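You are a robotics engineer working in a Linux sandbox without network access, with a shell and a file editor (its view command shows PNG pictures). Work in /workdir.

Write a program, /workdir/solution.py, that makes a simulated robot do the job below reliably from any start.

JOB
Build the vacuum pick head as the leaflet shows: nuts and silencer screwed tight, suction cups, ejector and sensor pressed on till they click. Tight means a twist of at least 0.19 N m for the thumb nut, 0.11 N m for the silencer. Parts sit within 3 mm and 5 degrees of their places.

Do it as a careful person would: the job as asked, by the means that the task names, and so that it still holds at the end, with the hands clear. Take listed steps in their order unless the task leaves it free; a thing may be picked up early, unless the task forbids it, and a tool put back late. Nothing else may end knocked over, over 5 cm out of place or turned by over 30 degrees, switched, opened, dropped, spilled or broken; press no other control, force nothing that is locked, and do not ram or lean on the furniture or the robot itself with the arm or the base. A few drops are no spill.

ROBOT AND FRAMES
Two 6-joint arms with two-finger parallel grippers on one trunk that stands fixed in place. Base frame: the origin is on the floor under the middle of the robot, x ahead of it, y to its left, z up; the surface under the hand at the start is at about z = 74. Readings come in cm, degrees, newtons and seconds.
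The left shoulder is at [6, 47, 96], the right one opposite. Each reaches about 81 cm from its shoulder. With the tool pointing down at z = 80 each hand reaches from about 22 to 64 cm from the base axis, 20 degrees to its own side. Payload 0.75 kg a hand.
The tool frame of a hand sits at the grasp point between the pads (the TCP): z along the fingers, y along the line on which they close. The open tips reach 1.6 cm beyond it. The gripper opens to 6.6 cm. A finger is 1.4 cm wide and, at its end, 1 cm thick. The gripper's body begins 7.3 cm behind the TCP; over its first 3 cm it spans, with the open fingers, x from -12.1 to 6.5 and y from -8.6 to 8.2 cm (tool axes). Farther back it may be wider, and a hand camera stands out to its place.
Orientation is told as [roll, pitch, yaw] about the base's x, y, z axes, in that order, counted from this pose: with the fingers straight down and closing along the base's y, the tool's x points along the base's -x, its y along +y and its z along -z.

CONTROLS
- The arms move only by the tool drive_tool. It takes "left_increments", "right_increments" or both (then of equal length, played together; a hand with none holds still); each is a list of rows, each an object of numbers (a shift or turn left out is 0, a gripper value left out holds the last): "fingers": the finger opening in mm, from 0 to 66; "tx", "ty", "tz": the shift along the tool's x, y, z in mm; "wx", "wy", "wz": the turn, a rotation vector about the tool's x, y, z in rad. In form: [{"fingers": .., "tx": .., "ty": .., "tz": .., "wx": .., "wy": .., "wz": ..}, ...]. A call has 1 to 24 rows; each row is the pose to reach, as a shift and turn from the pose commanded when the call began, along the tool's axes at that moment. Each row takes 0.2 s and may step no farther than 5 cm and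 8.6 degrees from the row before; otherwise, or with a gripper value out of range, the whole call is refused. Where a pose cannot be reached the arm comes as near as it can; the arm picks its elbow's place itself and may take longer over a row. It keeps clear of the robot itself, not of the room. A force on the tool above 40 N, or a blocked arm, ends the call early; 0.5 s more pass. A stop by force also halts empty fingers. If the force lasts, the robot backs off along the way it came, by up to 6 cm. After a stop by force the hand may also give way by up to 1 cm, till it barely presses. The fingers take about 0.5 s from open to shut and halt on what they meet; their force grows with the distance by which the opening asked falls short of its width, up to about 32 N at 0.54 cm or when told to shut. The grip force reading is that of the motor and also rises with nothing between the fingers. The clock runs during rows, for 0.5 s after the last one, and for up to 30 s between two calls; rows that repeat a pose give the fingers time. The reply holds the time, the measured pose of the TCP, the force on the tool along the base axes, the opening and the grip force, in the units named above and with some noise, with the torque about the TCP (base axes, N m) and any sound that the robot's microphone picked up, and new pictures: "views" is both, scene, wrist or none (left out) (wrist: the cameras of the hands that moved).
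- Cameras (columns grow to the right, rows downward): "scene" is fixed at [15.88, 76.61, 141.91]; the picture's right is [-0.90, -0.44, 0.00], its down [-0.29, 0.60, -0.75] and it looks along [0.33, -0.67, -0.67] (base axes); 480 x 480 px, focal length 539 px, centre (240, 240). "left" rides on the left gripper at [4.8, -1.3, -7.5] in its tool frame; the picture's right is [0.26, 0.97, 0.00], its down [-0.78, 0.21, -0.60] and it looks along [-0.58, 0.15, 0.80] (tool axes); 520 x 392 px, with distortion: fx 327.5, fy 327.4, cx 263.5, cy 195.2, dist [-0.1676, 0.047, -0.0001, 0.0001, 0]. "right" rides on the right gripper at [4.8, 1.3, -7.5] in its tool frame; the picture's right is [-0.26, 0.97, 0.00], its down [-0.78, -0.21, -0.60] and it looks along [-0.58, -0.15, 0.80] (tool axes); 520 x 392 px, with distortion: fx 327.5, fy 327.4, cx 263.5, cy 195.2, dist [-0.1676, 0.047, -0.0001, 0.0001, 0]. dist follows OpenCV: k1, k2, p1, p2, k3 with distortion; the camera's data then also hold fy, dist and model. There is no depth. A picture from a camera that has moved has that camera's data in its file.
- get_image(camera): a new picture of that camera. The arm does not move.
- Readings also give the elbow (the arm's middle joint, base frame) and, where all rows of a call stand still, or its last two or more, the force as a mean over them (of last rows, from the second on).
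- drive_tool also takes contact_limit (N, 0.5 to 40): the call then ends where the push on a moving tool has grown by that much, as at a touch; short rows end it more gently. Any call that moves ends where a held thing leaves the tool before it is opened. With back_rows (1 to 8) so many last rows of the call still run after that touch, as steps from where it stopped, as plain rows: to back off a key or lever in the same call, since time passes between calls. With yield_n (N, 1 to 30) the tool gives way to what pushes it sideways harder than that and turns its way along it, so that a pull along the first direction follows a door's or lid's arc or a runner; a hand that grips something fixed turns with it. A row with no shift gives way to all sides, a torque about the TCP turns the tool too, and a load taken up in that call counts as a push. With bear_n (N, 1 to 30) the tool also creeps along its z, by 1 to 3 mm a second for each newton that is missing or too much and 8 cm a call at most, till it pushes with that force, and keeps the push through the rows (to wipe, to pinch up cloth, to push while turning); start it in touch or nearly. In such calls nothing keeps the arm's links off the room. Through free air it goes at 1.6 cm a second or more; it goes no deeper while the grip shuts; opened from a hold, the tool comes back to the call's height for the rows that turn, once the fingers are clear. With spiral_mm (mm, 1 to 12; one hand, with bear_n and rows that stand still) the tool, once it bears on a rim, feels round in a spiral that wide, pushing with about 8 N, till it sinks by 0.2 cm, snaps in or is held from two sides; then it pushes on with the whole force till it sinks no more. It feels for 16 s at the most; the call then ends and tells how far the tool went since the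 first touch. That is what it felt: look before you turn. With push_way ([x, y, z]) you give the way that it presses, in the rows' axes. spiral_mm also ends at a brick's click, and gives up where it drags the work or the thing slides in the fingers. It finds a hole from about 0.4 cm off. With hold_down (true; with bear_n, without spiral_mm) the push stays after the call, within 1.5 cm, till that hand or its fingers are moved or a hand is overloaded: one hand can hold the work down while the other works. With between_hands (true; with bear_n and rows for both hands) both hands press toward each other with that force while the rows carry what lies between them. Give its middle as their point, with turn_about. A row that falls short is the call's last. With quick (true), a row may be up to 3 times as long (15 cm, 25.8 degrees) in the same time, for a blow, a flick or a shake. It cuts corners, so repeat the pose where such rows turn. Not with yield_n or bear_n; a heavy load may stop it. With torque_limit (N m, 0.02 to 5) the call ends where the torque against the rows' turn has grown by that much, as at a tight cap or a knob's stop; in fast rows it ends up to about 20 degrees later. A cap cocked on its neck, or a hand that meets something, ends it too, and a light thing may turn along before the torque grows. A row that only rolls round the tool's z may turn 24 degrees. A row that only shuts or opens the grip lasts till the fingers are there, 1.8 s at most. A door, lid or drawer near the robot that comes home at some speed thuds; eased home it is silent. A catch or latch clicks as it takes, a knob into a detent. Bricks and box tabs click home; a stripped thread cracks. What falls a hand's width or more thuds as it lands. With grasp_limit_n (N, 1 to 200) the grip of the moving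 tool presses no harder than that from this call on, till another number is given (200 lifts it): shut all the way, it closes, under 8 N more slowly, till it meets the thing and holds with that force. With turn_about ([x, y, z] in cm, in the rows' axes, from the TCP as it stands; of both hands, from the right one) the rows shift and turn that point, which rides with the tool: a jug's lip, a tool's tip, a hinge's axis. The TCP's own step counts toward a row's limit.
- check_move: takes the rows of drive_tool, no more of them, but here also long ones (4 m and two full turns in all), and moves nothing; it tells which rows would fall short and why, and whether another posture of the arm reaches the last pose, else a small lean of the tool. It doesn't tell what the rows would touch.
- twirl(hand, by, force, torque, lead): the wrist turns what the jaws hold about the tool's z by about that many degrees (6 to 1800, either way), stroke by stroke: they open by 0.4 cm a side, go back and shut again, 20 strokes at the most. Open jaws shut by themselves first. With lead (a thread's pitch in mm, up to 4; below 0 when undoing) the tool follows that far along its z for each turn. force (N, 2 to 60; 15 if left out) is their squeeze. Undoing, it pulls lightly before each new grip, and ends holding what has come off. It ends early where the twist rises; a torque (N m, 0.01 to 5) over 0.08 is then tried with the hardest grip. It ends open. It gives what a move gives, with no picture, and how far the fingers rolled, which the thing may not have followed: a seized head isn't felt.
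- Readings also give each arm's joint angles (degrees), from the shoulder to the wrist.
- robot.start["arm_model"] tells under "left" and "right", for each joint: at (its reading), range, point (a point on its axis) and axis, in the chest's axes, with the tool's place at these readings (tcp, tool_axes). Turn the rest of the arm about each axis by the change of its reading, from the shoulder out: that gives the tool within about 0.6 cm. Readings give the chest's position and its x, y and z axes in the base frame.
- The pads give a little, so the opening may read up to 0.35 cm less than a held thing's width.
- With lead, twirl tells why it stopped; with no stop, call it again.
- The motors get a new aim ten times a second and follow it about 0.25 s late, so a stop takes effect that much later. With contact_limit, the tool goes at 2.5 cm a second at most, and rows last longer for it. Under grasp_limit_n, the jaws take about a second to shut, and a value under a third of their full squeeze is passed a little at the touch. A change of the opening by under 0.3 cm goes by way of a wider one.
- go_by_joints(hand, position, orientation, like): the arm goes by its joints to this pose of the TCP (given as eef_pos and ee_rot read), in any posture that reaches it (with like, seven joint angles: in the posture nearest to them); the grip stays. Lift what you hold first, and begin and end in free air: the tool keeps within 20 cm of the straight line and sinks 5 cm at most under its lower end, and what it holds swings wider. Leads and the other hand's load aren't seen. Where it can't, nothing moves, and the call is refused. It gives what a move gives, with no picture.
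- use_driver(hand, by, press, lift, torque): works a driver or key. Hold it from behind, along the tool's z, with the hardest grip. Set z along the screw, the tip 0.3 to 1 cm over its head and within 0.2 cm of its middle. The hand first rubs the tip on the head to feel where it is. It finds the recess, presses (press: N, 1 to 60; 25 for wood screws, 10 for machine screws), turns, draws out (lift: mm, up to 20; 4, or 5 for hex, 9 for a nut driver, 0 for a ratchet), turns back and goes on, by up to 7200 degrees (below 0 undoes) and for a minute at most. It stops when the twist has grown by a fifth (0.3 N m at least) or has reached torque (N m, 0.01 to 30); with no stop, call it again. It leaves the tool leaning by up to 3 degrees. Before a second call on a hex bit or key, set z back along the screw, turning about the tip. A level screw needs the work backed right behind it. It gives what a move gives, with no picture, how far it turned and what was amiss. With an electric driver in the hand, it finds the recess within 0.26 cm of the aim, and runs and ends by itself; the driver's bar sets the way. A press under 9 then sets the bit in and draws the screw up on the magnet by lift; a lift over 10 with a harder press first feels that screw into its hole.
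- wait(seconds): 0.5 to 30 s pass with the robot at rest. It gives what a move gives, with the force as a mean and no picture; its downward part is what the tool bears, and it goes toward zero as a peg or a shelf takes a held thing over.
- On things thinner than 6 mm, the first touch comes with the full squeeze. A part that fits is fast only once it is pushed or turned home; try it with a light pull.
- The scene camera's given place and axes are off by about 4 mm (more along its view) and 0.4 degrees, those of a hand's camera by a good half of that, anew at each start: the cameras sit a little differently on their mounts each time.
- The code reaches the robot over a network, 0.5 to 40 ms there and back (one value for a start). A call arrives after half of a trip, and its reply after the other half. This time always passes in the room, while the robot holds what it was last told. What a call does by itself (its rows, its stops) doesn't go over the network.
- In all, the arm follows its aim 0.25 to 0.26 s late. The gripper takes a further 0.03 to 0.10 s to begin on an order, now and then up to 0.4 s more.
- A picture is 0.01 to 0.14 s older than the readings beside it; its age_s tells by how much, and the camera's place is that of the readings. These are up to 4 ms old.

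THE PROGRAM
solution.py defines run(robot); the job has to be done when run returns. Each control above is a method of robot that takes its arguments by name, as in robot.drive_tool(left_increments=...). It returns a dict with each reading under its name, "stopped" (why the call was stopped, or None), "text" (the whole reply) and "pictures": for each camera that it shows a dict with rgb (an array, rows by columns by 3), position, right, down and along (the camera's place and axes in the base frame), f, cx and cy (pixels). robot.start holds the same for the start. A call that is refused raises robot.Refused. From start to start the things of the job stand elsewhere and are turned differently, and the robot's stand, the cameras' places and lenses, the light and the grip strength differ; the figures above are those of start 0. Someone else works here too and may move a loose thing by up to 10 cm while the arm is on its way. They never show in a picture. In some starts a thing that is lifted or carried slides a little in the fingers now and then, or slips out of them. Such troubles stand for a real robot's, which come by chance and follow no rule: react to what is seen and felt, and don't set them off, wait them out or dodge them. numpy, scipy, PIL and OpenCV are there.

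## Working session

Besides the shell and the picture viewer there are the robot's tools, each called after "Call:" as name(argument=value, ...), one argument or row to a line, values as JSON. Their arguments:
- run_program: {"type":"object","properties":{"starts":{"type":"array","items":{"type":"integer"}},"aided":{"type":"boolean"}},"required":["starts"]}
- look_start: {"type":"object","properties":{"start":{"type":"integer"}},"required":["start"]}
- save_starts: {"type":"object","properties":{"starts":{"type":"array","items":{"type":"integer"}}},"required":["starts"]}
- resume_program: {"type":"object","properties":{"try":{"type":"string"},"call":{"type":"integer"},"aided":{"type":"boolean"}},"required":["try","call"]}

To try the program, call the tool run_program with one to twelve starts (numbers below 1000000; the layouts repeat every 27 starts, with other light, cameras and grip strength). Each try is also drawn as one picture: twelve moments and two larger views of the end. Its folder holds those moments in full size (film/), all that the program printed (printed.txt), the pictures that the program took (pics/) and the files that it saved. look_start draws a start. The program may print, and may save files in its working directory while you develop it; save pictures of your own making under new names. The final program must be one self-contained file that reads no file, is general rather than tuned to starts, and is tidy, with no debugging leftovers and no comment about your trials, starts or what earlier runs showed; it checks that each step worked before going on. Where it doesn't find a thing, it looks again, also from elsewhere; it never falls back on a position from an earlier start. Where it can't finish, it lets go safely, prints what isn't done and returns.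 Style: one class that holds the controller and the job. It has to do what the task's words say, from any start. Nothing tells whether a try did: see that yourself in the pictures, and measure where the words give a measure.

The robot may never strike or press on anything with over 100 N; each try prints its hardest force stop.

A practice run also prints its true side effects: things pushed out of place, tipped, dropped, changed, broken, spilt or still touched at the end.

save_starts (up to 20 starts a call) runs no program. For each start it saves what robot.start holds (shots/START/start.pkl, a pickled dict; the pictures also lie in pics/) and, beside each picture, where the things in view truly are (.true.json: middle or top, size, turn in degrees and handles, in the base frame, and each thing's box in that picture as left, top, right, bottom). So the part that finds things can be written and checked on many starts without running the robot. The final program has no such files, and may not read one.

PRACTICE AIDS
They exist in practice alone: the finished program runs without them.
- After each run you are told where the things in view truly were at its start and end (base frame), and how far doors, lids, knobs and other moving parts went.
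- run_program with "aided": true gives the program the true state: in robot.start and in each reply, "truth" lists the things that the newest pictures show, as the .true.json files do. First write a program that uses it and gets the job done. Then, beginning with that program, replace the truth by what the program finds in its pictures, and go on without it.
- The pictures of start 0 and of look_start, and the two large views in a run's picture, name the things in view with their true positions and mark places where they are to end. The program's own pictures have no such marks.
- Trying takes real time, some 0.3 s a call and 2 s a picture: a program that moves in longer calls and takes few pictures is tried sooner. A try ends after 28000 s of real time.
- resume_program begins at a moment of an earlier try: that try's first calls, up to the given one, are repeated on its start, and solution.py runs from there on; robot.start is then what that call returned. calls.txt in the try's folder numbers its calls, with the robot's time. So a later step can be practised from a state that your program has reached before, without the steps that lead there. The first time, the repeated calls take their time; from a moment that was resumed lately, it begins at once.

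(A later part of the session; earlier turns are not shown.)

Call:
run_program(
  starts=[141,145,148,150,152,157,160,177],
  aided=true,
)

```text
start 141: the program ran to its end; ended at 1755 s after 962 calls; force stops 0; side effects: none; picture: runs/035_start141/film.png
truly, at the start (base frame, cm): pick head body middle [40.3, -6.0, 76.4], turned -110.0 degrees; brass stem middle [40.1, 17.5, 76.6], turned -78.0 degrees; brass stem middle [32.4, 25.3, 76.6], turned 115.0 degrees; brass stem middle [30.8, 18.1, 76.6], turned 72.0 degrees; brass stem middle [54.3, 3.4, 76.6], turned 110.0 degrees; retaining strip middle [58.5, -32.1, 75.5], turned -100.0 degrees; thumb nut middle [42.8, -39.4, 75.3], turned 162.0 degrees; thumb nut middle [74.9, -30.9, 74.7], turned -158.0 degrees; silencer middle [69.7, -23.9, 76.2], turned -22.0 degrees; ejector cartridge middle [52.0, -28.0, 75.6], turned -16.0 degrees; vacuum sensor middle [36.7, -45.2, 75.6], turned -6.0 degrees; suction cup middle [60.9, 41.9, 74.9], turned -46.0 degrees; suction cup middle [58.0, 18.2, 74.9], turned -47.0 degrees; suction cup middle [56.6, -6.5, 74.9], turned -82.0 degrees; suction cup middle [57.9, 8.9, 74.9], turned -23.0 degrees; fitting stand middle [45.5, -32.0, 75.0], turned -90.0 degrees
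truly, at the end (base frame, cm): pick head body middle [40.1, -5.6, 76.4], turned -109.0 degrees; retaining strip middle [37.5, -4.6, 77.3], turned -109.0 degrees; thumb nut middle [38.0, -19.3, 75.8], turned -48.0 degrees; silencer middle [69.7, -23.9, 76.2], turned -22.0 degrees; ejector cartridge middle [52.0, -28.0, 75.6], turned -16.0 degrees; vacuum sensor middle [36.7, -45.2, 75.6], turned -6.0 degrees; suction cup middle [60.9, 41.9, 74.9], turned -46.0 degrees; suction cup middle [58.0, 18.2, 74.9], turned -47.0 degrees; suction cup middle [56.6, -6.5, 74.9], turned -82.0 degrees; suction cup middle [57.9, 8.9, 74.9], turned -23.0 degrees; fitting stand middle [45.5, -32.0, 75.0], turned -90.0 degrees; stem stand middle [50.5, 27.0, 74.9], turned -90.0 degrees; strip rest middle [58.5, -38.7, 74.6], turned -87.0 degrees
Setback: the stem has slipped
Setback: the nut is not where it was
Setback: the nut has slipped
Setback: the nut is not where it was
Setback: the nut is not where it was
Setback: the nut is not where it was
Setback: the nut is not where it was
Setback: the nut is not where it was
Setback: no nut is to be seen
Setback: the nut is not where it was
Setback: the nut is not where it was
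Setback: no nut is to be seen
Setback: no nut is to be seen
Setback: the nut is not where it was
Stopped: a step took too many tries
Not done: nut, silencer, ejector, sensor, cup, cup, cup, cup

start 145: the program ran to its end; ended at 1870 s after 1133 calls; force stops 0; side effects: none; picture: runs/035_start145/film.png
truly, at the start (base frame, cm): pick head body middle [45.5, 2.1, 76.4], turned -91.0 degrees; brass stem middle [56.6, 19.4, 76.6], turned -143.0 degrees; brass stem middle [27.4, -4.5, 76.6], turned 60.0 degrees; brass stem middle [29.9, 8.5, 76.6], turned 157.0 degrees; brass stem middle [57.3, -6.3, 76.6], turned -158.0 degrees; retaining strip middle [56.4, -32.5, 75.5], turned 82.0 degrees; thumb nut middle [30.2, -10.9, 74.7], turned 156.0 degrees; thumb nut middle [40.2, -19.4, 75.3], turned 165.0 degrees; silencer middle [29.7, 1.9, 76.2], turned 104.0 degrees; ejector cartridge middle [20.8, -4.6, 75.6], turned -66.0 degrees; vacuum sensor middle [44.4, -38.4, 75.6], turned -62.0 degrees; suction cup middle [53.8, 46.0, 74.9], turned 19.0 degrees; suction cup middle [28.1, 16.9, 74.9], turned -136.0 degrees; suction cup middle [56.2, 13.2, 74.9], turned -141.0 degrees; suction cup middle [34.2, 0.0, 74.9], turned -163.0 degrees; stem stand middle [40.5, 32.0, 74.9], turned -90.0 degrees
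truly, at the end (base frame, cm): pick head body middle [42.9, 5.0, 76.4], turned -94.0 degrees; brass stem middle [40.2, 7.7, 78.0], turned -164.0 degrees; brass stem middle [40.5, 12.7, 78.0], turned 75.0 degrees; brass stem middle [39.5, -2.2, 78.0], turned -30.0 degrees; brass stem middle [39.9, 2.7, 78.0], turned -149.0 degrees; retaining strip middle [40.1, 5.2, 77.3], turned -94.0 degrees; thumb nut middle [40.8, 17.6, 78.4], turned 164.0 degrees; thumb nut middle [39.2, -7.1, 78.4], turned 160.0 degrees; silencer middle [46.1, 4.8, 78.0], turned 124.0 degrees; ejector cartridge middle [46.5, 10.3, 76.6], turned 67.0 degrees; vacuum sensor middle [45.7, -0.7, 77.2], turned 87.0 degrees; suction cup middle [40.2, 7.7, 81.0], turned -30.0 degrees; suction cup middle [39.9, 2.7, 81.0], turned -140.0 degrees; suction cup middle [39.5, -2.2, 81.0], turned 65.0 degrees; suction cup middle [40.5, 12.7, 81.0], turned -151.0 degrees; stem stand middle [40.5, 32.3, 74.9], turned -90.0 degrees
Setback: the stem has slipped
Setback: the stem is not where it was
Setback: the nut is not where it was
Setback: the cup has slipped
Setback: the body's channel cannot be cleared
Setback: the body's channel cannot be cleared
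Setback: the body's channel cannot be cleared
Setback: the body's channel cannot be cleared
Setback: the cup lay in the body's channel
The pick head is built.

start 148: the program ran to its end; ended at 1434 s after 896 calls; force stops 0; side effects: none; picture: runs/035_start148/film.png
truly, at the start (base frame, cm): pick head body middle [48.7, -7.8, 76.4], turned -91.0 degrees; brass stem middle [40.9, 17.9, 76.6], turned -57.0 degrees; brass stem middle [61.5, 14.9, 76.6], turned -103.0 degrees; brass stem middle [35.0, -13.5, 76.6], turned 49.0 degrees; brass stem middle [41.0, 26.0, 76.6], turned -52.0 degrees; retaining strip middle [61.9, -41.9, 75.4], turned 71.0 degrees; thumb nut middle [58.3, -18.5, 74.7], turned -34.0 degrees; thumb nut middle [34.3, -39.4, 74.7], turned -34.0 degrees; silencer middle [61.1, -10.3, 76.2], turned -95.0 degrees; ejector cartridge middle [35.6, -34.5, 75.6], turned 89.0 degrees; vacuum sensor middle [45.9, -50.6, 75.6], turned 81.0 degrees; suction cup middle [62.1, 21.6, 74.9], turned 83.0 degrees; suction cup middle [35.5, 27.6, 74.9], turned 36.0 degrees; suction cup middle [62.7, 4.9, 74.9], turned 118.0 degrees; suction cup middle [38.3, 36.4, 74.9], turned -82.0 degrees; stem stand middle [50.5, 22.0, 74.9], turned -90.0 degrees
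truly, at the end (base frame, cm): pick head body middle [44.6, -8.1, 76.4], turned -94.0 degrees; brass stem middle [41.9, -5.4, 78.0], turned -122.0 degrees; brass stem middle [41.6, -10.5, 78.0], turned -151.0 degrees; brass stem middle [42.3, -0.5, 78.0], turned 60.0 degrees; brass stem middle [41.2, -15.4, 78.0], turned -157.0 degrees; retaining strip middle [41.7, -8.0, 77.3], turned 86.0 degrees; thumb nut middle [40.9, -20.3, 78.4], turned -65.0 degrees; thumb nut middle [42.7, 4.4, 78.4], turned -33.0 degrees; silencer middle [47.9, -8.4, 78.0], turned -47.0 degrees; ejector cartridge middle [48.3, -2.9, 76.6], turned -37.0 degrees; vacuum sensor middle [47.5, -13.8, 77.2], turned 86.0 degrees; suction cup middle [41.6, -10.5, 81.0], turned 78.0 degrees; suction cup middle [42.3, -0.5, 81.0], turned -30.0 degrees; suction cup middle [41.2, -15.4, 81.0], turned -47.0 degrees; suction cup middle [41.9, -5.4, 81.0], turned 22.0 degrees; stem stand middle [50.5, 22.0, 74.9], turned -90.0 degrees
Setback: the stem has slipped
Setback: the cup has slipped
Setback: the cup lay in the body's channel
The pick head is built.

start 150: the program ran to its end; ended at 1657 s after 834 calls; force stops 0; side effects: none; picture: runs/035_start150/film.png
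truly, at the start (base frame, cm): pick head body middle [46.2, 19.2, 76.4], turned -2.0 degrees; brass stem middle [41.8, 43.7, 77.2], turned 9.0 degrees; brass stem middle [61.4, 7.9, 76.6], turned 95.0 degrees; brass stem middle [35.2, 30.3, 76.6], turned 92.0 degrees; brass stem middle [48.0, 39.5, 77.2], turned 160.0 degrees; retaining strip middle [53.6, -11.3, 75.2], turned -96.0 degrees; thumb nut middle [32.4, -34.7, 74.7], turned -31.0 degrees; thumb nut middle [42.8, -35.5, 74.7], turned -149.0 degrees; silencer middle [27.3, -18.1, 76.2], turned 43.0 degrees; ejector cartridge middle [38.5, -10.6, 75.6], turned 120.0 degrees; vacuum sensor middle [44.9, 7.6, 75.6], turned -107.0 degrees; suction cup middle [27.4, 48.0, 74.9], turned -166.0 degrees; suction cup middle [29.0, 35.1, 74.9], turned 88.0 degrees; suction cup middle [54.3, 44.4, 75.1], turned -69.0 degrees; suction cup middle [31.4, 9.1, 74.9], turned 179.0 degrees; stem stand middle [48.2, 39.5, 74.9], turned -71.0 degrees
truly, at the end (base frame, cm): pick head body middle [42.3, 21.0, 76.4], turned -2.0 degrees; brass stem middle [34.7, 18.5, 78.0], turned -36.0 degrees; brass stem middle [44.8, 18.1, 78.0], turned 9.0 degrees; brass stem middle [49.8, 17.8, 78.0], turned -144.0 degrees; brass stem middle [39.8, 18.3, 78.0], turned 121.0 degrees; retaining strip middle [47.3, 17.9, 78.8], turned -2.0 degrees; thumb nut middle [32.4, -34.7, 74.7], turned -31.0 degrees; thumb nut middle [42.8, -35.5, 74.7], turned -149.0 degrees; silencer middle [27.3, -18.1, 76.2], turned 43.0 degrees; ejector cartridge middle [38.5, -10.6, 75.6], turned 120.0 degrees; vacuum sensor middle [44.9, 7.6, 75.6], turned -107.0 degrees; suction cup middle [27.4, 48.0, 74.9], turned -166.0 degrees; suction cup middle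 [29.0, 35.1, 74.9], turned 88.0 degrees; suction cup middle [54.3, 44.4, 75.1], turned -69.0 degrees; suction cup middle [31.4, 9.1, 74.9], turned 179.0 degrees; stem stand middle [48.4, 39.0, 74.9], turned -71.0 degrees
Setback: the stem has slipped
Setback: the hand did not get to its place
Setback: the stem has slipped
Setback: the stem has slipped
Setback: the strip does not go home
Setback: the strip is not where it was
Setback: the strip is not where it was
Setback: the strip is not where it was
Setback: the strip is not where it was
Setback: the strip lies out of reach
Setback: the strip is not where it was
Setback: the strip is not where it was
Setback: the strip is not where it was
Setback: the strip is not where it was
Setback: the strip is not where it was
Stopped: a step took too many tries
Not done: strip, nut, nut, silencer, ejector, sensor, cup, cup, cup, cup

start 152: the program ran to its end; ended at 1492 s after 792 calls; force stops 0; side effects: none; picture: runs/035_start152/film.png
truly, at the start (base frame, cm): pick head body middle [39.7, -3.7, 76.4], turned -90.0 degrees; brass stem middle [48.0, 45.0, 76.6], turned 159.0 degrees; brass stem middle [28.7, 30.8, 76.6], turned 163.0 degrees; brass stem middle [52.4, 6.7, 76.6], turned 103.0 degrees; brass stem middle [40.0, 22.8, 77.2], turned 111.0 degrees; retaining strip middle [58.3, -42.2, 74.4], turned 47.0 degrees; thumb nut middle [29.3, -12.9, 74.7], turned -36.0 degrees; thumb nut middle [47.5, -23.2, 74.7], turned -29.0 degrees; silencer middle [53.7, -1.7, 76.2], turned 163.0 degrees; ejector cartridge middle [26.3, -40.3, 76.2], turned -148.0 degrees; vacuum sensor middle [37.2, -31.2, 75.4], turned -126.0 degrees; suction cup middle [56.4, 12.4, 74.9], turned -126.0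 degrees; suction cup middle [58.8, 3.2, 74.9], turned -23.0 degrees; suction cup middle [29.4, 4.6, 74.9], turned -67.0 degrees; suction cup middle [51.8, -15.1, 74.9], turned -13.0 degrees; stem stand middle [44.6, 27.7, 74.9], turned -94.0 degrees
truly, at the end (base frame, cm): pick head body middle [39.6, -3.4, 76.4], turned -90.0 degrees; brass stem middle [36.8, -10.9, 78.0], turned -41.0 degrees; brass stem middle [36.7, 4.0, 78.0], turned 147.0 degrees; brass stem middle [36.7, -0.9, 78.0], turned 87.0 degrees; brass stem middle [36.8, -5.9, 78.0], turned 52.0 degrees; retaining strip middle [36.8, -3.4, 77.3], turned 90.0 degrees; thumb nut middle [36.7, 9.0, 78.4], turned -47.0 degrees; thumb nut middle [38.5, 14.3, 75.2], turned 86.0 degrees; silencer middle [53.7, -1.7, 76.2], turned 163.0 degrees; ejector cartridge middle [26.3, -40.3, 76.2], turned -148.0 degrees; vacuum sensor middle [37.2, -31.2, 75.4], turned -126.0 degrees; suction cup middle [56.4, 12.4, 74.9], turned -126.0 degrees; suction cup middle [58.8, 3.2, 74.9], turned -23.0 degrees; suction cup middle [28.2, 4.8, 74.9], turned -59.0 degrees; suction cup middle [51.8, -15.1, 74.9], turned -13.0 degrees; fitting stand middle [29.6, -33.6, 75.0], turned -85.0 degrees
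Setback: the stem has slipped
Setback: the nut has slipped
Setback: no nut is to be seen
Setback: the hand did not get to its place
Setback: the nut is not where it was
Setback: the nut is not where it was
Setback: the fingers did not close on the part as they should
Setback: the nut is not where it was
Setback: the arm does not come to its pose
Setback: the arm does not come to its pose
Setback: the nut is not where it was
Stopped: a step took too many tries
Not done: nut, silencer, ejector, sensor, cup, cup, cup, cup

start 157: the program ran to its end; ended at 1420 s after 756 calls; force stops 0; side effects: none; picture: runs/035_start157/film.png
truly, at the start (base frame, cm): pick head body middle [39.3, 5.5, 76.4], turned 9.0 degrees; brass stem middle [56.0, 16.7, 76.6], turned 108.0 degrees; brass stem middle [57.7, 7.3, 76.6], turned -5.0 degrees; brass stem middle [34.6, 27.7, 76.6], turned 134.0 degrees; brass stem middle [46.1, -7.9, 76.6], turned 106.0 degrees; retaining strip middle [55.2, -45.3, 75.5], turned 75.0 degrees; thumb nut middle [27.2, -19.4, 74.7], turned -88.0 degrees; thumb nut middle [33.6, -13.8, 74.7], turned -171.0 degrees; silencer middle [29.8, -36.3, 76.2], turned -135.0 degrees; ejector cartridge middle [48.2, -12.9, 75.6], turned -164.0 degrees; vacuum sensor middle [58.1, -18.3, 75.6], turned 35.0 degrees; suction cup middle [26.6, 28.3, 74.9], turned 30.0 degrees; suction cup middle [35.1, 18.2, 74.9], turned -87.0 degrees; suction cup middle [38.5, -10.3, 74.9], turned -149.0 degrees; suction cup middle [30.8, 45.3, 74.9], turned -50.0 degrees; stem stand middle [45.5, 27.0, 74.9], turned -90.0 degrees
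truly, at the end (base frame, cm): pick head body middle [37.3, 2.9, 76.4], turned -33.0 degrees; brass stem middle [33.7, 1.9, 78.0], turned 81.0 degrees; brass stem middle [37.9, -0.9, 78.0], turned -34.0 degrees; brass stem middle [29.5, 4.6, 78.0], turned 117.0 degrees; retaining strip middle [55.2, -45.3, 75.5], turned 75.0 degrees; thumb nut middle [27.2, -19.4, 74.7], turned -88.0 degrees; thumb nut middle [33.6, -13.8, 74.7], turned -171.0 degrees; silencer middle [29.8, -36.3, 76.2], turned -135.0 degrees; vacuum sensor middle [58.1, -18.3, 75.6], turned 35.0 degrees; suction cup middle [26.6, 28.3, 74.9], turned 30.0 degrees; suction cup middle [35.1, 18.2, 74.9], turned -87.0 degrees; suction cup middle [38.5, -10.3, 74.9], turned -149.0 degrees; fitting stand middle [40.5, -32.0, 75.0], turned -90.0 degrees; stem stand middle [45.5, 27.0, 74.9], turned -90.0 degrees; strip rest middle [55.8, -38.3, 74.6], turned -109.0 degrees
Setback: the stem has slipped
Setback: the stem is not where it was
Setback: the stem is not where it was
Setback: no stem is to be seen
Setback: no stem is to be seen
Setback: no stem is to be seen
Setback: no stem is to be seen
Setback: no stem is to be seen
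Setback: no stem is to be seen
Setback: no stem is to be seen
Setback: no stem is to be seen
Setback: no stem is to be seen
Setback: no stem is to be seen
Setback: no stem is to be seen
Stopped: a step took too many tries
Not done: stem, strip, nut, nut, silencer, ejector, sensor, cup, cup, cup, cup

start 160: the program ran to its end; ended at 1779 s after 1099 calls; force stops 1, the hardest at 40 N; side effects: none; picture: runs/035_start160/film.png
truly, at the start (base frame, cm): pick head body middle [40.8, 7.3, 76.4], turned 4.0 degrees; brass stem middle [64.0, 26.7, 76.6], turned 121.0 degrees; brass stem middle [43.0, 36.9, 77.2], turned -35.0 degrees; brass stem middle [38.6, 41.4, 76.6], turned 151.0 degrees; brass stem middle [30.6, 23.8, 76.6], turned -179.0 degrees; retaining strip middle [53.9, -41.6, 75.6], turned 80.0 degrees; thumb nut middle [39.9, -24.4, 75.3], turned -43.0 degrees; thumb nut middle [27.5, -21.5, 74.7], turned 65.0 degrees; silencer middle [62.9, -29.0, 76.2], turned 120.0 degrees; ejector cartridge middle [43.0, -9.1, 75.6], turned 103.0 degrees; vacuum sensor middle [45.0, -14.4, 75.6], turned -29.0 degrees; suction cup middle [36.7, 21.3, 74.9], turned -120.0 degrees; suction cup middle [48.7, 44.5, 74.9], turned 113.0 degrees; suction cup middle [57.7, 21.5, 74.9], turned -69.0 degrees; suction cup middle [49.1, -4.8, 74.9], turned -17.0 degrees; stem stand middle [46.6, 28.5, 74.9], turned -90.0 degrees
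truly, at the end (base frame, cm): pick head body middle [38.9, 3.3, 76.4], turned 49.0 degrees; brass stem middle [39.3, -0.4, 78.0], turned 94.0 degrees; brass stem middle [42.6, 3.3, 78.0], turned -61.0 degrees; brass stem middle [36.0, -4.2, 78.0], turned 64.0 degrees; brass stem middle [45.9, 7.1, 78.0], turned 84.0 degrees; retaining strip middle [41.0, 1.5, 77.3], turned 49.0 degrees; thumb nut middle [49.2, 10.8, 78.4], turned -157.0 degrees; thumb nut middle [32.8, -7.9, 78.4], turned 38.0 degrees; silencer middle [36.4, 5.4, 78.0], turned -44.0 degrees; ejector cartridge middle [32.8, 1.3, 76.6], turned 120.0 degrees; vacuum sensor middle [40.0, 9.6, 77.2], turned 49.0 degrees; suction cup middle [39.3, -0.4, 81.0], turned -132.0 degrees; suction cup middle [42.6, 3.3, 81.0], turned 70.0 degrees; suction cup middle [45.9, 7.1, 81.0], turned -153.0 degrees; suction cup middle [36.0, -4.2, 81.0], turned -14.0 degrees; stem stand middle [46.6, 28.5, 74.9], turned -90.0 degrees
Setback: the stem has slipped
Setback: the nut has slipped
Setback: no nut is to be seen
Setback: the silencer is not where it was
Setback: the cup has slipped
Setback: the cup lay in the body's channel
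The pick head is built.

start 177: the program ran to its end; ended at 1918 s after 1085 calls; force stops 0; side effects: none; picture: runs/035_start177/film.png
truly, at the start (base frame, cm): pick head body middle [46.2, 19.2, 76.4], turned -2.0 degrees; brass stem middle [41.8, 43.7, 77.2], turned 9.0 degrees; brass stem middle [61.4, 7.8, 76.6], turned 95.0 degrees; brass stem middle [35.3, 30.3, 76.6], turned 92.0 degrees; brass stem middle [48.0, 39.4, 77.2], turned 160.0 degrees; retaining strip middle [53.6, -11.3, 75.2], turned -97.0 degrees; thumb nut middle [32.4, -34.7, 74.7], turned -31.0 degrees; thumb nut middle [42.8, -35.5, 74.7], turned -149.0 degrees; silencer middle [27.3, -18.1, 76.2], turned 43.0 degrees; ejector cartridge middle [38.5, -10.6, 75.6], turned 119.0 degrees; vacuum sensor middle [44.9, 7.6, 75.6], turned -107.0 degrees; suction cup middle [27.4, 48.0, 74.9], turned -166.0 degrees; suction cup middle [29.0, 35.1, 74.9], turned 88.0 degrees; suction cup middle [54.3, 44.4, 75.1], turned -69.0 degrees; suction cup middle [31.4, 9.0, 74.9], turned 179.0 degrees; stem stand middle [48.2, 39.5, 74.9], turned -71.0 degrees
truly, at the end (base frame, cm): pick head body middle [41.8, 21.4, 76.4], turned 6.0 degrees; brass stem middle [34.6, 17.8, 78.0], turned -46.0 degrees; brass stem middle [44.6, 18.7, 78.0], turned 26.0 degrees; brass stem middle [49.5, 19.3, 78.0], turned 7.0 degrees; brass stem middle [39.6, 18.3, 78.0], turned 134.0 degrees; retaining strip middle [42.0, 18.5, 77.3], turned 6.0 degrees; thumb nut middle [29.8, 17.3, 78.4], turned -167.0 degrees; thumb nut middle [22.6, 22.0, 75.2], turned 172.0 degrees; silencer middle [27.3, -18.1, 76.2], turned 43.0 degrees; ejector cartridge middle [38.5, -10.6, 75.6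], turned 119.0 degrees; vacuum sensor middle [44.9, 7.6, 75.6], turned -107.0 degrees; suction cup middle [27.4, 48.0, 74.9], turned -166.0 degrees; suction cup middle [29.0, 35.1, 74.9], turned 88.0 degrees; suction cup middle [54.3, 44.4, 75.1], turned -69.0 degrees; suction cup middle [31.4, 9.0, 74.9], turned 179.0 degrees; stem stand middle [48.2, 39.5, 74.9], turned -71.0 degrees
Setback: the stem has slipped
Setback: the stem is not where it was
Setback: the stem is not where it was
Setback: no stem is to be seen
Setback: the nut has slipped
Setback: the hand did not get to its place
Setback: no nut is to be seen
Setback: no nut is to be seen
Setback: no nut is to be seen
Setback: no nut is to be seen
Setback: the nut is not where it was
Setback: no nut is to be seen
Setback: no nut is to be seen
Setback: no nut is to be seen
Setback: no nut is to be seen
Setback: no nut is to be seen
Stopped: a step took too many tries
Not done: nut, silencer, ejector, sensor, cup, cup, cup, cup
```

```bash
cd /workdir && ls && wc -l src/* && cat build.sh && ls runs | tail -30
```

```text
__pycache__
an1.py
an2.py
brief.sh
build.sh
calls.py
cc.py
ds.py
ed.py
exp.py
fn.sh
geo.py
lag.py
last.sh
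m_body.py
m_fing.py
maps.py
meas.py
off.py
old
pics
pics.py
pk.py
rp.py
runs
shots
show.py
solution.py
src
start0
sv.py
t1.py
t10.py
t11.py
t12.py
t13.py
t14.py
t15.py
t16.py
t17.py
t18.py
t19.py
t2.py
t20.py
t21.py
t22.py
t23.py
t24.py
t25.py
t26.py
t27.py
t28.py
t29.py
t3.py
t30.py
t31.py
t32.py
t33.py
t34.py
t35.py
t36.py
t37.py
t38.py
t39.py
t4.py
t40.py
t41.py
t42.py
t43.py
t44.py
t45.py
t46.py
t47.py
t48.py
t49.py
t5.py
t50.py
t51.py
t52.py
t53.py
t54.py
t55.py
t56.py
t57.py
t58.py
t59.py
t6.py
t60.py
t61.py
t62.py
t63.py
t64.py
t65.py
t66.py
t67.py
t7.py
t8.py
t9.py
tau.py
tmp
tr.py
track.py
   176 src/a_base.py
   194 src/b_vision.py
   497 src/c_parts.py
   338 src/c_scene.py
   520 src/d_ctrl.py
   315 src/e_plan.py
   583 src/f_job.py
    25 src/x_chan.py
    23 src/x_drop.py
    17 src/x_probe.py
    90 src/z_dev.py
  2778 total
#!/bin/bash
# build.sh dev [extra parts] | final  -> solution.py
cd /workdir; out=solution.py; : > $out; mode=$1; shift
for p in a_base b_vision c_parts c_scene d_ctrl e_plan f_job "$@"; do cat src/$p.py >> $out; done
if [ "$mode" = final ]; then sed -i '/#D$/d' $out; else cat src/z_dev.py >> $out; fi
python3 -m py_compile $out && wc -l $out
032_start219
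032_start220
032_start221
032_start222
032_start223
032_start224
032_start225
032_start226
032_start227
033_start227
034_start162
034_start165
034_start169
034_start171
034_start172
034_start184
034_start201
034_start202
034_start204
034_start206
034_start207
034_start212
035_start141
035_start145
035_start148
035_start150
035_start152
035_start157
035_start160
035_start177
```

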